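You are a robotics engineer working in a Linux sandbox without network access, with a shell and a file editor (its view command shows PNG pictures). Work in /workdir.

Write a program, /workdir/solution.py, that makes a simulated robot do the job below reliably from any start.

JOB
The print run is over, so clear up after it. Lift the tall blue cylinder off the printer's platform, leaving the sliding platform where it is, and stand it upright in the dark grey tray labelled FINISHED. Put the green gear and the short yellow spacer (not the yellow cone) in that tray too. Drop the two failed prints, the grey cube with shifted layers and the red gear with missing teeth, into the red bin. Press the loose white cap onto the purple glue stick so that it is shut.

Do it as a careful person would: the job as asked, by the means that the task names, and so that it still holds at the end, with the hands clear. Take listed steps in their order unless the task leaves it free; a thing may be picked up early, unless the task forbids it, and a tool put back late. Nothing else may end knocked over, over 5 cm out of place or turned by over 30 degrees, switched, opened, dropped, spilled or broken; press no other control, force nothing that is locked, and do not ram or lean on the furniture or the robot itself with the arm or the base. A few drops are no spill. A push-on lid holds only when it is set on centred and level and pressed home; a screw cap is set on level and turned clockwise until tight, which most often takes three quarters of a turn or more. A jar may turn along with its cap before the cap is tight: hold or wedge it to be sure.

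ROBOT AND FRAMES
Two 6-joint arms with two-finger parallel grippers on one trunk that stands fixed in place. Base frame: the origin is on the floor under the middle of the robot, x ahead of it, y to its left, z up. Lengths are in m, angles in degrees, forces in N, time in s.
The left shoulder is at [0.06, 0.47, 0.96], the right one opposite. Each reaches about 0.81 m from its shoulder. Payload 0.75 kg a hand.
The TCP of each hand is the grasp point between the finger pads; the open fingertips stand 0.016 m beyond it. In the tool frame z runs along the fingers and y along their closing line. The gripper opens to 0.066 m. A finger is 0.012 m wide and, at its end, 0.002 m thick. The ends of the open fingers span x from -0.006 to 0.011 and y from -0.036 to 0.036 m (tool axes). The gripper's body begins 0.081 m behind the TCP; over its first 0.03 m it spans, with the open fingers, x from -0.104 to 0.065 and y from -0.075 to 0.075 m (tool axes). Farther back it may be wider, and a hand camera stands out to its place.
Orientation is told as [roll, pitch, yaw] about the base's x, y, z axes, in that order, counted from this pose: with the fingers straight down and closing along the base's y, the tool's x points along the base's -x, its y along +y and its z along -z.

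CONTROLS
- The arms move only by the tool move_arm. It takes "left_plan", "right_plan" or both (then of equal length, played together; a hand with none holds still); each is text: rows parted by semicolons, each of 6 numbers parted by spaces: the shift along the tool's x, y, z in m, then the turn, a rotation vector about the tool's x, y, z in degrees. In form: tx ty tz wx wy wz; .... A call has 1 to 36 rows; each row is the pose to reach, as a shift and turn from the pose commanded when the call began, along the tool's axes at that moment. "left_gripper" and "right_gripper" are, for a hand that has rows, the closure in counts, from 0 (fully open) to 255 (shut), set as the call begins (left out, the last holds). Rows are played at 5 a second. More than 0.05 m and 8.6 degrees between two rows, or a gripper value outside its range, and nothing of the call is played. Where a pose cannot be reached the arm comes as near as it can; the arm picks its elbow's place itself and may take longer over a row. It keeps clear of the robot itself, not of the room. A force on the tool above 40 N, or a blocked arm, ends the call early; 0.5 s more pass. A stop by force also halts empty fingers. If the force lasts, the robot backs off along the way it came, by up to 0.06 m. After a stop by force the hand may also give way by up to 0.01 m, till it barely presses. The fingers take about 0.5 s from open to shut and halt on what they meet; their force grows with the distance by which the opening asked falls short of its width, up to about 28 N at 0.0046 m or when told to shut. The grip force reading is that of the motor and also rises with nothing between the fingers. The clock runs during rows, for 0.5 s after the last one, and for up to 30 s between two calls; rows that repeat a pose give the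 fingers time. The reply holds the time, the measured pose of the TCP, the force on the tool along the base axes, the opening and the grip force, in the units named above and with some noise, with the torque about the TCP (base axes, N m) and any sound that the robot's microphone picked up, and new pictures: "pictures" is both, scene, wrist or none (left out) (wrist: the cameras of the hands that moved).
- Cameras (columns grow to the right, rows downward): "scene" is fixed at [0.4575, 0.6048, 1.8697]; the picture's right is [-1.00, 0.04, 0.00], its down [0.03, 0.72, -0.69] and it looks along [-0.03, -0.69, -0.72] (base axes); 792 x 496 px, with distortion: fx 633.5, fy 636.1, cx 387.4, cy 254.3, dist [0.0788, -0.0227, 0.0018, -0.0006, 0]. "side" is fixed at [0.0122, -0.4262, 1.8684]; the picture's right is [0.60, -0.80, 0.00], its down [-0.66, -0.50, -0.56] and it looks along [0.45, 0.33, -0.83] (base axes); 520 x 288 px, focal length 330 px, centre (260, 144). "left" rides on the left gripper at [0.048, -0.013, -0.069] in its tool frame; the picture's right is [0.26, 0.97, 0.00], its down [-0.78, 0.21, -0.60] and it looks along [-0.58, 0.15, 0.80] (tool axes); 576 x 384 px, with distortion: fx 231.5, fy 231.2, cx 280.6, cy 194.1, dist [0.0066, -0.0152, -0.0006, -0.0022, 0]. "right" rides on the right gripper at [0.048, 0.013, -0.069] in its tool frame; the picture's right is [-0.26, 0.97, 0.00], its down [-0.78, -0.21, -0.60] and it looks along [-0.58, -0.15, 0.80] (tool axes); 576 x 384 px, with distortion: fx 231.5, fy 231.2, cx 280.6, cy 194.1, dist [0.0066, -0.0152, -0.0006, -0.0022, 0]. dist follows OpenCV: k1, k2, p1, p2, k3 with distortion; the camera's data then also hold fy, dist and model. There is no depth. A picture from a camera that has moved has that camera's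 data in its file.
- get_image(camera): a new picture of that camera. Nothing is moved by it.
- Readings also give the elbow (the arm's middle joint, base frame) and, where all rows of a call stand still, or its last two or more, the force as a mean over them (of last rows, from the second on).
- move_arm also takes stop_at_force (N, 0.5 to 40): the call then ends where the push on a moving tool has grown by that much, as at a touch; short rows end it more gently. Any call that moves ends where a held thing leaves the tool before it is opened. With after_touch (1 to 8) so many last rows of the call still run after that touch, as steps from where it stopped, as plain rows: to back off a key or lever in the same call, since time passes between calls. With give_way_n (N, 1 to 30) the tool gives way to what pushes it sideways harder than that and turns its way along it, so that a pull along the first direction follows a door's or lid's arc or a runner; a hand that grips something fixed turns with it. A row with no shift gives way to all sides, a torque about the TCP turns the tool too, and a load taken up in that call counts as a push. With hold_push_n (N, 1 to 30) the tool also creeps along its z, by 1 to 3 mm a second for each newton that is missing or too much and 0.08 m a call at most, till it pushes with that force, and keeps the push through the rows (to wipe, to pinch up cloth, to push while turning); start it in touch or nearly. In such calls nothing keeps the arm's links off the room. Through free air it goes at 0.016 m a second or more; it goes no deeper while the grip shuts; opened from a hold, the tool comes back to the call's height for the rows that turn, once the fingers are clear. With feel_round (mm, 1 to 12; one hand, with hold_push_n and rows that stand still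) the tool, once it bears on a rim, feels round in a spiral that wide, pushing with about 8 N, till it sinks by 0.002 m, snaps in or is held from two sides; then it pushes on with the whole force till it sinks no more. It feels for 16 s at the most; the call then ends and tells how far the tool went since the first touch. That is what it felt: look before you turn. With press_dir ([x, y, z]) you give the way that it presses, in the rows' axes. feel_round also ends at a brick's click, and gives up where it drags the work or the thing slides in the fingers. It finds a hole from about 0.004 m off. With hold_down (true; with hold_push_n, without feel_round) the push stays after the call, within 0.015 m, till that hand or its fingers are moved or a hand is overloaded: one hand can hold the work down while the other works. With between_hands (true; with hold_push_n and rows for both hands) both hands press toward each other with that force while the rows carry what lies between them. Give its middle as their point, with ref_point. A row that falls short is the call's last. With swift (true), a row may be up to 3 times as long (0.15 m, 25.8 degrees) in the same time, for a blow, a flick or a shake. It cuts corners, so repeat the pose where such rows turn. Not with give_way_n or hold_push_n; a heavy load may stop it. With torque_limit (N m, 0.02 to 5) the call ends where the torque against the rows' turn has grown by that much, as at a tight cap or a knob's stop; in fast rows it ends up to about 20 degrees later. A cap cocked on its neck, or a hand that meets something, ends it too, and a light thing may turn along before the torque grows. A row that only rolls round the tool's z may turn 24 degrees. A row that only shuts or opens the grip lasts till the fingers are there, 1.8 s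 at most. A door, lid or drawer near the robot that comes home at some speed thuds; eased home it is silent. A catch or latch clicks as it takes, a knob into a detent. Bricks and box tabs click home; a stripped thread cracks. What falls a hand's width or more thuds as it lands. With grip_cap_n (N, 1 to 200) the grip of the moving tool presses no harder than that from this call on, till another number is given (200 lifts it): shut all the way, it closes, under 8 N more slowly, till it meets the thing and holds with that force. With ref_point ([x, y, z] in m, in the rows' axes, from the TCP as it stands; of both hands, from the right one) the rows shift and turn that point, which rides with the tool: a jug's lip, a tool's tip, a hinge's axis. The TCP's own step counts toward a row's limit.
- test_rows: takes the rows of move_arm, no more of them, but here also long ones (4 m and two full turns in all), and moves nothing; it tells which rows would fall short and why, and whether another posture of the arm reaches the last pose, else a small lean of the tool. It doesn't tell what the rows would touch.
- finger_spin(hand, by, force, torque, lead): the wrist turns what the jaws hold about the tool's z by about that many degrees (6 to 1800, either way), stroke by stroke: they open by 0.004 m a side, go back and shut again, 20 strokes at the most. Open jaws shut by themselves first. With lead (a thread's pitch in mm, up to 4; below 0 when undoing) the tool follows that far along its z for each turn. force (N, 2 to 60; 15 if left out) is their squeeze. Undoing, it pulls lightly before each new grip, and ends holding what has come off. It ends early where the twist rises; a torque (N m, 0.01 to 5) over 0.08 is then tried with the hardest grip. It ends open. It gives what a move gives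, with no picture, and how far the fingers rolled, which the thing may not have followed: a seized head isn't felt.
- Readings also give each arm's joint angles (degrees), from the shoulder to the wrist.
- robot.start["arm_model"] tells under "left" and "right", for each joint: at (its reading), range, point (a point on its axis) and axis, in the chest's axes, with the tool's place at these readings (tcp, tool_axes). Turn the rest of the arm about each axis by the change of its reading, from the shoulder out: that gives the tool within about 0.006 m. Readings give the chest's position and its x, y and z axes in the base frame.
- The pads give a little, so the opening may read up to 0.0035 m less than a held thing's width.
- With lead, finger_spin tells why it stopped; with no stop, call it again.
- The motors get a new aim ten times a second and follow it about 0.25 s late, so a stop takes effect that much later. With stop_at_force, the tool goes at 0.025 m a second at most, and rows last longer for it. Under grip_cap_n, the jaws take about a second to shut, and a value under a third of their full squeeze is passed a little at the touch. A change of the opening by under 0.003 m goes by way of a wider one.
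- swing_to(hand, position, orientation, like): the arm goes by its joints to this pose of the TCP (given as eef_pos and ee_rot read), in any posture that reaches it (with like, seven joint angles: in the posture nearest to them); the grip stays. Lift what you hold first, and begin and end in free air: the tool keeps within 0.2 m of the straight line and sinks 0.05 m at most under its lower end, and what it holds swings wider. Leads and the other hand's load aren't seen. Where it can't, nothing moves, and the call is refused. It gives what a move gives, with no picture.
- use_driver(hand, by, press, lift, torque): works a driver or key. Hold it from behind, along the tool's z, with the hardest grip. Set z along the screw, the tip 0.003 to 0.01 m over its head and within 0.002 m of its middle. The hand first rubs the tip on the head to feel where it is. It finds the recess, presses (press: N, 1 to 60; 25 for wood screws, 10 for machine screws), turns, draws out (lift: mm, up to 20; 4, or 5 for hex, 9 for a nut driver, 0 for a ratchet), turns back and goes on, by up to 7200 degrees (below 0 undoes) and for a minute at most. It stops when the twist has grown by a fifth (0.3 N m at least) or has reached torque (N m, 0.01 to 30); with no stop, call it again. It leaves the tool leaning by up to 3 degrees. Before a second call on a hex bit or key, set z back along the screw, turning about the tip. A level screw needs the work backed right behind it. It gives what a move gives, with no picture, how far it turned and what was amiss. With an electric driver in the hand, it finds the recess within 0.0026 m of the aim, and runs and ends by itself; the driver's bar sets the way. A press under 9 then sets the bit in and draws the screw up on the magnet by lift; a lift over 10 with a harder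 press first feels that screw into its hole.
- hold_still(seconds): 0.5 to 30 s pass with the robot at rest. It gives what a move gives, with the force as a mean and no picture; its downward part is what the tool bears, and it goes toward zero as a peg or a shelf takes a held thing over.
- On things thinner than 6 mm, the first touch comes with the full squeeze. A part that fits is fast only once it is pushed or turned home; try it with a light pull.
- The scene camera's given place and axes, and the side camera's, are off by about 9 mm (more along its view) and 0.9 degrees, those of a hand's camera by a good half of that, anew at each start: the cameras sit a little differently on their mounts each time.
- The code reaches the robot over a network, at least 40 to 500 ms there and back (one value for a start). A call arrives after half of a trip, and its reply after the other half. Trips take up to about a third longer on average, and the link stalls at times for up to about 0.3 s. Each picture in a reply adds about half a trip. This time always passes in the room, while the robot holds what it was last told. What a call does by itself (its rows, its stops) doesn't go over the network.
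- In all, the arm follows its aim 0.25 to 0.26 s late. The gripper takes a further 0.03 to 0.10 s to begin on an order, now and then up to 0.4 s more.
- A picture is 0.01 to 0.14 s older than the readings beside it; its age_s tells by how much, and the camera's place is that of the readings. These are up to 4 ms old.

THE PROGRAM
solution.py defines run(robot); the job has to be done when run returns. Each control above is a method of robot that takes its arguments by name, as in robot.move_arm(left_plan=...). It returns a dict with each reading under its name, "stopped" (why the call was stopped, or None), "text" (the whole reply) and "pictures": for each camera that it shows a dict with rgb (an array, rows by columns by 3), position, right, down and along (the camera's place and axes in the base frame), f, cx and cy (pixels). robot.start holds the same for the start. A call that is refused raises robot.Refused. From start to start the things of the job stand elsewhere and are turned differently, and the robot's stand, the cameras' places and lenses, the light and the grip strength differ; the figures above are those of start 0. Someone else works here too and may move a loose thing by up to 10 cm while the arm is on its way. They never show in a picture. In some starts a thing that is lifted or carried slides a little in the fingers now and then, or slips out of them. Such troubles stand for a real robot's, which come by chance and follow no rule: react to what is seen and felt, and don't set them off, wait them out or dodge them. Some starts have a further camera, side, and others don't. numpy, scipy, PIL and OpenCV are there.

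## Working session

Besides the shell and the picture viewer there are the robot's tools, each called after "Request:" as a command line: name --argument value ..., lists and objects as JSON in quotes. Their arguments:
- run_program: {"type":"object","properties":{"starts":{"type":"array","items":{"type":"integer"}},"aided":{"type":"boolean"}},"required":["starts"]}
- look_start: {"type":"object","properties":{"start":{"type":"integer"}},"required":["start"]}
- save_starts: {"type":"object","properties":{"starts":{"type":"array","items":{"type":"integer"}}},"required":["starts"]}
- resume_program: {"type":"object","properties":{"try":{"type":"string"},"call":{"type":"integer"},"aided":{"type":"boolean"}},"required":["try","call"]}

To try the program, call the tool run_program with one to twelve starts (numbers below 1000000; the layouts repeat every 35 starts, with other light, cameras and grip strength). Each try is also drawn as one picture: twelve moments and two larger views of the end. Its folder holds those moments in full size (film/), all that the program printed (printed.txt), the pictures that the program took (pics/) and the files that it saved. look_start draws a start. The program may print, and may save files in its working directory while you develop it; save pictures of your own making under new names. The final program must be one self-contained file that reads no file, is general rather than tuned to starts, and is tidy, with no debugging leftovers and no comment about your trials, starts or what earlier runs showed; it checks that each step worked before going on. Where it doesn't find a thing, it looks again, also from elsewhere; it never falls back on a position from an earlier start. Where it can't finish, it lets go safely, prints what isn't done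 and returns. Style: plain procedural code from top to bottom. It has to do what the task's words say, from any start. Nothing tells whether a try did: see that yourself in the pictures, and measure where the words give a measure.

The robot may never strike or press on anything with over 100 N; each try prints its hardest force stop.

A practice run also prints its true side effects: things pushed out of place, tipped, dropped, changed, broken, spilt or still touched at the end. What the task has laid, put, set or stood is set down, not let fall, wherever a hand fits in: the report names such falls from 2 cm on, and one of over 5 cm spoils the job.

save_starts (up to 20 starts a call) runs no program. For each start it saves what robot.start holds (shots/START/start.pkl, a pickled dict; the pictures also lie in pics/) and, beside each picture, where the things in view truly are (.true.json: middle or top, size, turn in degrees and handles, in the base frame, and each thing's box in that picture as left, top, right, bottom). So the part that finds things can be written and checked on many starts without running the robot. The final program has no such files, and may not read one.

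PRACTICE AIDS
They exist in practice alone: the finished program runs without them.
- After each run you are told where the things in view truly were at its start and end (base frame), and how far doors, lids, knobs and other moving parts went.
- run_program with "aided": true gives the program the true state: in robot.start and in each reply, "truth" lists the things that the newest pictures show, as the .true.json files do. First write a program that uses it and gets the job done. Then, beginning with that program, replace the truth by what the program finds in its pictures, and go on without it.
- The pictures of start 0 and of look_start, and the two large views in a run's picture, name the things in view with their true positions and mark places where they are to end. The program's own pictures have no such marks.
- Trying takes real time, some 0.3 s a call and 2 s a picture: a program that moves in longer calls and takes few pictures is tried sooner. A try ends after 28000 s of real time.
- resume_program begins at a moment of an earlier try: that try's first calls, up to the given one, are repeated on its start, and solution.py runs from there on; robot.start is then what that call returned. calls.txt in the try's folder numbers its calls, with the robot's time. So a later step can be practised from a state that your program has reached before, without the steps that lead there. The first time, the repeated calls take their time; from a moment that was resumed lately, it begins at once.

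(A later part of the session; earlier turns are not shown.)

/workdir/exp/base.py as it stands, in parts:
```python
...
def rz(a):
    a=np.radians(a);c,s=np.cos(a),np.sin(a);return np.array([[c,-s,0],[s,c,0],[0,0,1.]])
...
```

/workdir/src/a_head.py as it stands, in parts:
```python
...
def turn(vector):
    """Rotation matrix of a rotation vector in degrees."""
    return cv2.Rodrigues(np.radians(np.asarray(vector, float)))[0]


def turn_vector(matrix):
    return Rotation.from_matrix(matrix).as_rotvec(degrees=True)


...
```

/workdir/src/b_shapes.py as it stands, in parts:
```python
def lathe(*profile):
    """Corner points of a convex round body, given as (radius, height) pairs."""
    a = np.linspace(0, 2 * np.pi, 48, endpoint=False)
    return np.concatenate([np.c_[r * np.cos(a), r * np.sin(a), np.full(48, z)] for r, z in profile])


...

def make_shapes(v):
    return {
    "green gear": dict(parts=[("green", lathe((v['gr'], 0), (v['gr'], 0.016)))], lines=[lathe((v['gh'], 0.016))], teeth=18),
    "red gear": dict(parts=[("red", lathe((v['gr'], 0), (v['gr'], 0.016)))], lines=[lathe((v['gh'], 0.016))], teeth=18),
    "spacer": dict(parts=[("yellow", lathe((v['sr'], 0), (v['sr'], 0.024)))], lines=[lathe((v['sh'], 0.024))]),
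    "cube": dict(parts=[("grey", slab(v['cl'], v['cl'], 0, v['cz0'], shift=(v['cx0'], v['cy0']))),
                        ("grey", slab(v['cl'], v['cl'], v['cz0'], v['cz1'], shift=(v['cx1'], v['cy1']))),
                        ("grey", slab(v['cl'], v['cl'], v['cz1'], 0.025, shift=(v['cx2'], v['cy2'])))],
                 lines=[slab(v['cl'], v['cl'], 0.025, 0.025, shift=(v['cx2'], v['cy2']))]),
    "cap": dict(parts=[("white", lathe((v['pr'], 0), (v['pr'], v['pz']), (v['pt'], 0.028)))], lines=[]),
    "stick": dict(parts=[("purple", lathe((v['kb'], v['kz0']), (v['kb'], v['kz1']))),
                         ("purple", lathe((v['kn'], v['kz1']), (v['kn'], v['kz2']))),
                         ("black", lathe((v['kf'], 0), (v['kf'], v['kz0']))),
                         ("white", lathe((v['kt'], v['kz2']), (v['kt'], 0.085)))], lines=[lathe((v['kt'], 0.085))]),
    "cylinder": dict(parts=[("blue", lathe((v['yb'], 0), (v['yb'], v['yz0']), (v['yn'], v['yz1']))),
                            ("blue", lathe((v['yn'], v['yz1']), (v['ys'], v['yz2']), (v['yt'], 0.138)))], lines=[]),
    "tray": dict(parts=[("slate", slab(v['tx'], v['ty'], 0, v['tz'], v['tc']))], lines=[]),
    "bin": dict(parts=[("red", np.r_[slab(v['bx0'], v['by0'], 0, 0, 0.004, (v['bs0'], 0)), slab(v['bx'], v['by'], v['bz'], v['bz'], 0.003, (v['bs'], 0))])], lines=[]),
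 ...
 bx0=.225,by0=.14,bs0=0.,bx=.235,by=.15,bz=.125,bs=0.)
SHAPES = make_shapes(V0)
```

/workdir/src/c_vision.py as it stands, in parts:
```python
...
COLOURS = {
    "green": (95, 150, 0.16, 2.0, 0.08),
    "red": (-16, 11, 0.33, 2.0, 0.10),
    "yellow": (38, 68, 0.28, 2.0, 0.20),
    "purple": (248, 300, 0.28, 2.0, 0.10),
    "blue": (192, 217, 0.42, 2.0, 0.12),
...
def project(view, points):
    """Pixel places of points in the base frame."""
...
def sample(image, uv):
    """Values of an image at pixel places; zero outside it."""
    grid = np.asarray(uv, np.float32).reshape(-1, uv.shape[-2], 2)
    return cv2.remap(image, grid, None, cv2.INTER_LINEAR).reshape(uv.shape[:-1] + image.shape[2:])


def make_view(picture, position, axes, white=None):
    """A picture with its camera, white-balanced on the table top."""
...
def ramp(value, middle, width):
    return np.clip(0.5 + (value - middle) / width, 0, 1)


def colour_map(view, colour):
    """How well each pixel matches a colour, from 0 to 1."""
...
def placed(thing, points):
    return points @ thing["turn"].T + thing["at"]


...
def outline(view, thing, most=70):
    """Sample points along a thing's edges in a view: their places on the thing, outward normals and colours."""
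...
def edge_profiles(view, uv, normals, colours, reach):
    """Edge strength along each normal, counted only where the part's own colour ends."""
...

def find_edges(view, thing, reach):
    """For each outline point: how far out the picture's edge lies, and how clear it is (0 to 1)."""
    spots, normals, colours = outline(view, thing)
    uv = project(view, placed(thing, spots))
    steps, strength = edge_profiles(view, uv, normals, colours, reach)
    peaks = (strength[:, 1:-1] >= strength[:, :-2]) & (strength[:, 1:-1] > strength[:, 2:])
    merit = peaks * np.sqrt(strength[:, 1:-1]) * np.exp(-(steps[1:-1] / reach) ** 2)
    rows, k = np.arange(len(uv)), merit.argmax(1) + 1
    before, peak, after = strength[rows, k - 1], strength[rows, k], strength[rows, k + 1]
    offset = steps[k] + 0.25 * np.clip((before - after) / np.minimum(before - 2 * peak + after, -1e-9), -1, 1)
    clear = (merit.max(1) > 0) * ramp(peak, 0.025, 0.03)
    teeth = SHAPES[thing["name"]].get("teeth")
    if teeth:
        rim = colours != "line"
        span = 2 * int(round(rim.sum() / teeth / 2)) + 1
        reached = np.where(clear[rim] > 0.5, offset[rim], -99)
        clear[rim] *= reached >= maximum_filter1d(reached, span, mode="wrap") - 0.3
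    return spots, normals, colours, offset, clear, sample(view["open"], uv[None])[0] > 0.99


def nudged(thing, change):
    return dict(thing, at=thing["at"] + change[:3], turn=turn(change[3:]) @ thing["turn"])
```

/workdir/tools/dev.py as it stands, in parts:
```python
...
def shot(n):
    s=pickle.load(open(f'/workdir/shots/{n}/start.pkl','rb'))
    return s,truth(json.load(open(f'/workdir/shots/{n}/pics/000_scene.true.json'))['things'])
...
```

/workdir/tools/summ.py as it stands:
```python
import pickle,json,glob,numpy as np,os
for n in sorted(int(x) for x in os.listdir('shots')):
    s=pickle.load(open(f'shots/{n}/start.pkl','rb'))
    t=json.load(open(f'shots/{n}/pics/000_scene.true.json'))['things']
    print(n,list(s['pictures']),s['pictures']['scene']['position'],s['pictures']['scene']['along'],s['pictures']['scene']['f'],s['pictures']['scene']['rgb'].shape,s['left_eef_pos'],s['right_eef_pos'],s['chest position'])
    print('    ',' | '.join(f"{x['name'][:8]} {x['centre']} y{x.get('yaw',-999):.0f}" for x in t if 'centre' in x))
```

```bash
cd /workdir; python3 - <<'E'
s=open('src/c_vision.py').read()
a=s.index('def find_edges')
s=s[:a]+'''def find_edges(view, thing, reach):
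    """For each outline point: how far out the picture's edge lies, and how clear it is (0 to 1)."""
    spots, normals, colours = outline(view, thing)
    uv = project(view, placed(thing, spots))
    steps, strength = edge_profiles(view, uv, normals, colours, reach)
    peaks = (strength[:, 1:-1] >= strength[:, :-2]) & (strength[:, 1:-1] > strength[:, 2:])
    merit = peaks * np.sqrt(strength[:, 1:-1]) * np.exp(-(steps[1:-1] / reach) ** 2)
    rows, k = np.arange(len(uv)), merit.argmax(1) + 1
    before, peak, after = strength[rows, k - 1], strength[rows, k], strength[rows, k + 1]
    offset = steps[k] + 0.25 * np.clip((before - after) / np.minimum(before - 2 * peak + after, -1e-9), -1, 1)
    clear = (merit.max(1) > 0) * ramp(peak, 0.025, 0.03)
    seen = sample(view["open"], uv[None])[0] > 0.99
    teeth = SHAPES[thing["name"]].get("teeth")
    if teeth:
        rim = colours != "line"
        span = 2 * int(round(rim.sum() / teeth / 2)) + 1
        reached = np.where(clear[rim] > 0.5, offset[rim], -99)
        tips = maximum_filter1d(reached, span, mode="wrap")
        seen[rim] &= reached >= tips - 0.4
    return spots, normals, colours, offset, clear, seen


def nudged(thing, change):
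    return dict(thing, at=thing["at"] + change[:3], turn=turn(change[3:]) @ thing["turn"])


def edge_slopes(view, points, normals):
    """Pixels that each edge point moves along its normal for a metre along each base axis."""
    moved = project(view, points + 1e-4 * np.eye(3)[:, None]) - project(view, points)
    return (moved * normals).sum(2).T / 1e-4


def middle(thing):
    return placed(thing, UP * SHAPES[thing["name"]]["height"] / 2)


def pixel_radius(view, thing):
    return SHAPES[thing["name"]]["radius"] * view["f"] / max((middle(thing) - view["position"]) @ view["axes"][2], 0.03)


def vote(view, thing, slack):
    """Slides and scales the outline to where most edges agree; returns that agreement and the moved thing."""
    spots, normals, colours = outline(view, thing, 40)
    points = placed(thing, spots)
    reach = int(np.clip(0.7 * pixel_radius(view, thing), 4, 28))
    steps, strength = edge_profiles(view, project(view, points), normals, colours, reach + 4)
    strength = cv2.GaussianBlur(np.sqrt(np.minimum(strength, 0.16)), (0, 0), sigmaX=1 + reach / 8, sigmaY=0.01)
    ray = middle(thing) - view["position"]
    first = np.cross(view["axes"][1], ray)
    first /= np.linalg.norm(first)
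    pixel = np.linalg.norm(ray) / view["f"] * (ray @ view["axes"][2] / np.linalg.norm(ray)) ** 1.5
    across = np.linspace(-reach, reach, min(2 * reach + 1, 21)) * pixel
    a, b, c = np.meshgrid(across, across, np.linspace(-0.15, 0.15, 11))
    shifts = np.c_[a.ravel(), b.ravel(), c.ravel()] @ [first, np.cross(ray, first) / np.linalg.norm(ray), ray]
    if slack[2] < 0.003:
        shifts = shifts[c.ravel() == c.flat[5]]
        shifts -= shifts[:, 2:] * ray / min(ray[2], -0.01)
    k = np.rint((shifts @ edge_slopes(view, points, normals).T - steps[0]) * 2).astype(int)
    agreement = np.pad(strength, ((0, 0), (1, 1)))[np.arange(len(spots)), np.clip(k + 1, 0, len(steps) + 1)].mean(1)
    agreement *= 1 - 0.03 * (shifts[:, 2] / slack[2]) ** 2
    best = agreement.argmax()
    return agreement[best], dict(thing, at=thing["at"] + shifts[best])


def refine(view, thing, slack, expected=None):
    """Fits a thing's pose to the edges. Slack is how far each of its six pose values may be from the expected."""
    expected = expected or thing
    prior = np.diag(1 / np.r_[slack, 0.5 if "teeth" in SHAPES[thing["name"]] else 0.25] ** 2)
    widest = float(np.clip(0.2 * pixel_radius(view, thing), 2.5, 10))
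    for reach in np.rint(2 * np.geomspace(widest, 2, 5)) / 2:
        spots, normals, colours, offset, clear, seen = find_edges(view, thing, reach)
        points = placed(thing, spots)
        slopes = edge_slopes(view, points, normals)
        rows = np.c_[slopes, np.radians(np.cross(points - thing["at"], slopes)), colours != "line"]
        away = np.r_[thing["at"] - expected["at"], turn_vector(thing["turn"] @ expected["turn"].T), 0]
        change = np.zeros(7)
        for _ in range(4):
            weight = seen * clear / (1 + ((offset - rows @ change) / (reach / 3)) ** 2) ** 2
            evidence = rows.T @ (rows * weight[:, None])
            change = np.linalg.solve(evidence + prior, rows.T @ (weight * offset) - prior @ away)
        thing = nudged(thing, change[:6])
    tolerance = max(0.9, 0.02 * pixel_radius(view, thing))
    agrees = seen * clear * np.exp(-((offset - rows @ change) / tolerance) ** 2 / 2)
    visible = (sample(view["open"], project(view, points)[None])[0] > 0.99).mean()
    evidence = evidence[:6, :6] - np.outer(evidence[:6, 6], evidence[6, :6]) / (evidence[6, 6] + prior[6, 6])
    return dict(thing, support=agrees.sum() / max(seen.sum(), 8), visible=visible, evidence=evidence)


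def plain_contrast(view, thing):
    """How much bluer and brighter a colourless thing is than the table round it."""
    shape = SHAPES[thing["name"]]
    centre = project(view, middle(thing))
    rim = project(view, placed(thing, outline(view, thing, 40)[0][:40]))
    top = placed(thing, lathe((0.55 * shape["radius"], shape["height"])))
    readings = []
    for uv in (project(view, top), np.concatenate([centre + k * (rim - centre) for k in (1.4, 1.8)])):
        usable = sample(colour_map(view, "white") * view["open"], uv[None])[0] > 0.5
        if len(readings) == 0:
            usable = sample(colour_map(view, "grey") * view["open"], uv[None])[0] > 0.5
        if usable.mean() < 0.2:
            return -1.0, 0.0
        readings.append(np.log(np.median(sample(view["image"], uv[None])[0][usable], axis=0)))
    difference = readings[0] - readings[1]
    return difference[2] - difference[0], difference[1]


def likeness(view, thing):
    """How sure it is, from 0 to 1, that the fitted outline shows this very thing."""
    sure = thing["support"] * ramp(thing["visible"], 0.35, 0.4)
    if thing["name"] in ("cap", "cube"):
        bluer, brighter = plain_contrast(view, thing)
        sure *= ramp(bluer, 0.015, 0.05)
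        sure *= ramp(brighter, 0.02, 0.1) if thing["name"] == "cap" else ramp(-brighter, -0.12, 0.1)
    else:
        colour, points = SHAPES[thing["name"]]["parts"][0]
        uv = project(view, placed(thing, points.mean(0) + 0.7 * (points - points.mean(0))))[None]
        sure *= ramp(sample(colour_map(view, colour) * view["open"], uv).sum() / (sample(view["open"], uv).sum() + 1), 0.5, 0.4)
    return float(sure)


def seeds(view, name, low, high, level):
    """Likely places of a thing within a rectangle, best first."""
    shape = SHAPES[name]
    cell = max(0.002, shape["radius"] / 8)
    pad = 3 * shape["radius"]
    xs, ys = (np.arange(low[k] - pad, high[k] + pad, cell) for k in (0, 1))
    grid = np.stack(np.meshgrid(xs, ys, [level + 0.55 * shape["height"]]), -1)[:, :, 0]
    uv = project(view, grid)
    colour = shape["parts"][0][0]
    match = sample(colour_map(view, colour) * view["open"], uv)
    size = 0.55 * shape["radius"] / cell
    near, far = (cv2.GaussianBlur(match, (0, 0), k * size) for k in (1, 2.5))
    response = near - 0.7 * far - 0.1
    if colour not in COLOURS:
        tint = sample(np.log((view["image"][..., 2] + 0.03) / (view["image"][..., 0] + 0.03)), uv) * match
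        inner, outer = (cv2.GaussianBlur(tint, (0, 0), k * size) for k in (1, 2.5))
        response = (inner / (near + 0.01) - outer / (far + 0.01)) * ramp(near, 0.6, 0.4) - 0.004
    within = ((grid[..., :2] >= low) & (grid[..., :2] <= high)).all(-1)
    peaks = (response >= maximum_filter(response, int(3 * size) | 1)) & (response > 0) & within
    return [np.r_[p[:2], level] for p in grid[peaks][np.argsort(-response[peaks])]]


def fit_from(view, start, slack, yaws):
    """The best fit that begins at a rough place, trying the given turns."""
    tries = sorted((vote(view, dict(start, turn=rz(yaw) @ start["turn"]), slack) for yaw in yaws), key=lambda t: -t[0])
    fits = []
    for _, thing in tries[:3]:
        expected = dict(thing, at=np.r_[thing["at"][:2], start["at"][2]])
        thing = refine(view, vote(view, thing, slack)[1], slack, expected)
        fits.append(dict(thing, sure=likeness(view, thing)))
    return max(fits, key=lambda thing: thing["sure"])


def candidates(view, name, low, high, level, slack, most=5):
    """Fits of a thing at its likely places within a rectangle, best first."""
    fits = []
    for at in seeds(view, name, low, high, level)[:most]:
        start = dict(name=name, at=at, turn=np.eye(3))
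        if (middle(start) - view["position"]) @ view["axes"][2] > 0.04:
            fits.append(fit_from(view, start, slack, SHAPES[name].get("yaws", [0])))
    return sorted(fits, key=lambda thing: -thing["sure"])


'''
open('src/c_vision.py','w').write(s)
s=open('src/b_shapes.py').read()
s=s[:s.index('SHAPES = make')].replace('def make_shapes(v):\n    return {','def make_shapes(v):\n    S = {').replace("\n}\nV0=","""
}
    for n,(r,h) in {'green gear':(.027,.016),'red gear':(.027,.016),'spacer':(.017,.024),'cube':(.015,.025),'cap':(.014,.028),'stick':(.014,.085),'cylinder':(.03,.138),'tray':(.075,.035),'bin':(.09,.125)}.items(): S[n].update(radius=r,height=h)
    S['cube']['yaws']=range(0,360,20);S['tray']['yaws']=range(-40,41,20);S['bin']['yaws']=(-15,0,15)
    return S
V0=""")
s+="import pickle\nV0.update(pickle.load(open('/workdir/view/V.pkl','rb')))\nSHAPES = make_shapes(V0)\n\n\n"
open('src/b_shapes.py','w').write(s)
E
cat > tools/tfixed.py <<'E'
from shapefit import *
import time
np.set_printoptions(suppress=True,linewidth=200)
res={};t0=time.time();bad=[]
for n in range(int(sys.argv[1]),int(sys.argv[2])):
    s,T=shot(n)
    for c in ('scene','side'):
        p=s['pictures'][c];v=make_view(p,p['position'],[p['right'],p['down'],p['along']])
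        for nm in SHAPES:
            lo,hi,lev=((.5,-.5),(.85,.05),1.044) if nm=='cylinder' else ((.2,-.65),(.72,.5),TABLE)
            F=candidates(v,nm,lo,hi,lev,np.array([.05,.05,.001,.3,.3,10]))
            good=[f for f in F if np.linalg.norm(f['at'][:2]-T[nm][:2])<.045];wrong=[f for f in F if np.linalg.norm(f['at'][:2]-T[nm][:2])>=.045]
            g=good[0]['sure'] if good else 0;w=wrong[0]['sure'] if wrong else 0
            res.setdefault(nm,[]).append((g,w,np.linalg.norm(good[0]['at'][:2]-T[nm][:2]) if good else 0))
            if w>.4 and w>g-.1: bad.append((n,c,nm,round(g,2),round(w,2),(wrong[0]['at'][:2]-T['bin'][:2]).round(2).tolist()))
print(time.time()-t0)
for k,x in res.items():
    x=np.array(x);print(k,'good',np.percentile(x[:,0],[0,5,15,30,50,90]).round(2),'wrong',np.percentile(x[:,1],[50,80,95,100]).round(2),'err',np.percentile(x[:,2],[50,90,100]).round(3))
print(bad)
E
export OMP_NUM_THREADS=1; python3 tools/tfixed.py 0 20 > view/o1.txt 2>&1 & python3 tools/tfixed.py 20 40 > view/o2.txt 2>&1; wait; cat view/o1.txt view/o2.txt
```

```text
38.93187475204468
green gear good [0.   0.64 0.8  0.83 0.87 0.93] wrong [0.   0.   0.   0.91] err [0.015 0.026 0.035]
red gear good [0.   0.5  0.57 0.65 0.73 0.94] wrong [0.31 0.34 0.41 0.71] err [0.013 0.028 0.041]
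spacer good [0.   0.05 0.75 0.88 0.93 0.96] wrong [0.08 0.4  0.64 0.95] err [0.015 0.027 0.035]
cube good [0.  0.  0.  0.  0.  0.9] wrong [0.59 0.69 0.74 0.86] err [0.    0.015 0.033]
cap good [0.   0.   0.   0.47 0.84 0.93] wrong [0.63 0.78 0.9  0.97] err [0.015 0.03  0.042]
stick good [0.   0.   0.35 0.61 0.71 0.82] wrong [0.01 0.21 0.36 0.55] err [0.015 0.03  0.04 ]
cylinder good [0.13 0.24 0.43 0.78 0.88 0.95] wrong [0.   0.19 0.34 0.91] err [0.018 0.033 0.04 ]
tray good [0.   0.   0.46 0.54 0.69 0.82] wrong [0.   0.04 0.54 0.88] err [0.014 0.025 0.036]
bin good [0.38 0.51 0.63 0.7  0.78 0.85] wrong [0. 0. 0. 0.] err [0.015 0.03  0.041]
[(0, 'side', 'cube', 0, 0.7, [-0.16, 0.24]), (1, 'side', 'cap', 0.83, 0.86, [0.08, 0.4]), (2, 'scene', 'cube', 0, 0.54, [-0.09, -0.32]), (2, 'scene', 'cap', 0.75, 0.68, [0.06, 0.39]), (2, 'side', 'spacer', 0.06, 0.64, [0.1, 0.55]), (2, 'side', 'cube', 0, 0.64, [-0.07, -0.37]), (3, 'side', 'cube', 0, 0.71, [-0.05, -0.17]), (4, 'scene', 'cube', 0, 0.66, [0.09, 0.31]), (5, 'side', 'cube', 0, 0.52, [0.1, 0.32]), (5, 'side', 'cap', 0, 0.75, [0.07, 0.38]), (6, 'scene', 'cube', 0, 0.6, [-0.1, -0.32]), (6, 'side', 'cube', 0, 0.71, [-0.26, 0.35]), (6, 'side', 'cap', 0, 0.79, [0.07, 0.38]), (7, 'scene', 'cube', 0.0, 0.58, [-0.07, -0.35]), (7, 'side', 'cap', 0.86, 0.9, [0.09, 0.36]), (8, 'scene', 'cube', 0, 0.57, [0.05, -0.39]), (8, 'scene', 'cap', 0.0, 0.67, [0.1, 0.36]), (8, 'side', 'tray', 0, 0.59, [-0.02, -0.31]), (9, 'scene', 'cube', 0, 0.53, [-0.09, -0.17]), (9, 'side', 'cube', 0, 0.65, [-0.06, -0.16]), (10, 'side', 'cube', 0, 0.63, [-0.08, -0.34]), (10, 'side', 'cap', 0, 0.88, [0.06, 0.42]), (11, 'scene', 'cube', 0, 0.61, [-0.07, -0.22]), (11, 'side', 'cube', 0, 0.83, [0.03, -0.4]), (12, 'scene', 'cube', 0, 0.57, [0.03, -0.39]), (12, 'scene',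 'cap', 0, 0.77, [-0.15, 0.05]), (12, 'side', 'cube', 0, 0.69, [-0.08, -0.17]), (13, 'scene', 'cap', 0.85, 0.76, [0.09, 0.38]), (14, 'scene', 'cube', 0, 0.59, [-0.06, -0.36]), (14, 'scene', 'cap', 0, 0.91, [0.09, 0.4]), (14, 'side', 'cube', 0, 0.73, [0.07, -0.24]), (14, 'side', 'cap', 0.58, 0.49, [0.05, -0.39]), (15, 'scene', 'green gear', 0, 0.91, [-0.17, -0.36]), (15, 'scene', 'red gear', 0, 0.71, [-0.2, -0.07]), (15, 'scene', 'spacer', 0, 0.95, [-0.09, -0.51]), (15, 'scene', 'cube', 0, 0.86, [-0.19, -0.19]), (15, 'scene', 'cylinder', 0.35, 0.91, [0.15, -0.29]), (15, 'scene', 'tray', 0, 0.88, [-0.02, -0.35]), (16, 'scene', 'cube', 0, 0.54, [-0.08, -0.36]), (16, 'scene', 'cap', 0.23, 0.89, [0.07, 0.37]), (17, 'scene', 'cube', 0, 0.64, [-0.06, -0.2]), (17, 'scene', 'tray', 0, 0.54, [0.02, -0.33]), (17, 'side', 'cube', 0, 0.65, [-0.08, -0.34]), (17, 'side', 'cap', 0, 0.97, [0.08, 0.4]), (18, 'side', 'cube', 0, 0.71, [-0.1, -0.22]), (19, 'side', 'cube', 0.0, 0.54, [-0.01, -0.39])]
39.35970664024353
green gear good [0.   0.   0.79 0.85 0.89 0.93] wrong [0.   0.   0.92 0.95] err [0.015 0.022 0.025]
red gear good [0.   0.44 0.6  0.68 0.75 0.95] wrong [0.31 0.38 0.56 0.93] err [0.014 0.024 0.034]
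spacer good [0.   0.   0.81 0.88 0.94 0.97] wrong [0.07 0.5  0.87 0.98] err [0.016 0.024 0.027]
cube good [0.   0.   0.   0.   0.83 0.93] wrong [0.52 0.65 0.73 0.83] err [0.007 0.02  0.04 ]
cap good [0.   0.   0.   0.73 0.83 0.92] wrong [0.61 0.79 0.91 0.97] err [0.013 0.029 0.033]
stick good [0.   0.   0.32 0.53 0.63 0.84] wrong [0.04 0.22 0.35 0.74] err [0.015 0.032 0.045]
cylinder good [0.   0.03 0.7  0.79 0.88 0.95] wrong [0.   0.04 0.39 0.85] err [0.016 0.027 0.036]
tray good [0.   0.   0.17 0.52 0.65 0.87] wrong [0.   0.02 0.61 0.92] err [0.016 0.023 0.032]
bin good [0.   0.42 0.6  0.72 0.76 0.87] wrong [0.   0.   0.03 0.67] err [0.014 0.022 0.037]
[(20, 'side', 'cap', 0.81, 0.82, [0.06, 0.38]), (21, 'side', 'cube', 0.0, 0.63, [-0.09, -0.37]), (22, 'side', 'cube', 0, 0.65, [-0.09, -0.16]), (23, 'side', 'cube', 0, 0.56, [-0.09, -0.33]), (23, 'side', 'cap', 0.06, 0.91, [0.09, 0.37]), (24, 'side', 'green gear', 0, 0.95, [-0.17, -0.3]), (24, 'side', 'spacer', 0, 0.86, [-0.14, -0.4]), (25, 'scene', 'cube', 0, 0.62, [-0.05, -0.36]), (25, 'scene', 'cap', 0, 0.67, [0.11, 0.42]), (25, 'side', 'cube', 0, 0.53, [-0.07, -0.33]), (26, 'scene', 'cube', 0, 0.59, [-0.07, -0.34]), (26, 'scene', 'cap', 0.7, 0.63, [0.09, 0.54]), (26, 'side', 'cube', 0, 0.56, [-0.07, -0.18]), (27, 'scene', 'green gear', 0, 0.93, [-0.16, -0.21]), (27, 'scene', 'red gear', 0, 0.93, [-0.15, -0.06]), (27, 'scene', 'spacer', 0, 0.97, [-0.14, -0.3]), (27, 'scene', 'cube', 0, 0.57, [-0.08, -0.25]), (27, 'scene', 'cap', 0, 0.46, [-0.11, 0.07]), (27, 'scene', 'cylinder', 0.13, 0.85, [0.18, -0.29]), (27, 'scene', 'tray', 0, 0.92, [-0.01, -0.37]), (27, 'scene', 'bin', 0, 0.61, [0.03, -0.04]), (27, 'side', 'cap', 0, 0.96, [0.08, 0.4]), (28, 'side', 'cap', 0.9, 0.85, [0.05, 0.4]), (29, 'side', 'cap', 0.82, 0.8, [0.08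, 0.4]), (30, 'scene', 'cube', 0, 0.58, [-0.06, -0.35]), (30, 'scene', 'cap', 0.77, 0.77, [0.1, 0.4]), (31, 'side', 'cap', 0, 0.97, [0.07, 0.39]), (32, 'side', 'cap', 0.82, 0.75, [0.07, 0.37]), (33, 'side', 'cube', 0, 0.69, [-0.06, -0.35]), (36, 'scene', 'cube', 0, 0.44, [0.03, -0.35]), (36, 'scene', 'cap', 0, 0.71, [0.06, 0.4]), (37, 'scene', 'cube', 0, 0.49, [0.05, -0.35]), (37, 'scene', 'cap', 0.05, 0.78, [0.1, 0.39]), (37, 'side', 'cap', 0.92, 0.89, [0.09, 0.38]), (37, 'side', 'tray', 0, 0.6, [-0.01, -0.31]), (38, 'scene', 'cube', 0, 0.61, [-0.07, -0.2]), (38, 'scene', 'cap', 0.69, 0.74, [0.09, 0.34]), (38, 'side', 'cube', 0, 0.78, [-0.06, -0.36]), (38, 'side', 'cap', 0.89, 0.81, [0.09, 0.41]), (39, 'scene', 'green gear', 0, 0.92, [-0.11, -0.21]), (39, 'scene', 'red gear', 0, 0.89, [-0.12, -0.01]), (39, 'scene', 'spacer', 0, 0.98, [-0.12, -0.38]), (39, 'scene', 'cube', 0, 0.83, [-0.12, -0.1]), (39, 'scene', 'cap', 0, 0.7, [-0.09, 0.08]), (39, 'scene', 'stick', 0, 0.74, [0.15, 0.17]), (39, 'scene', 'cylinder', 0, 0.72, [0.2, -0.28]), (39, 'scene', 'tray', 0, 0.82, [0.04, -0.3]), (39, 'scene', 'bin', 0, 0.67, [0.05, -0.02])]
```

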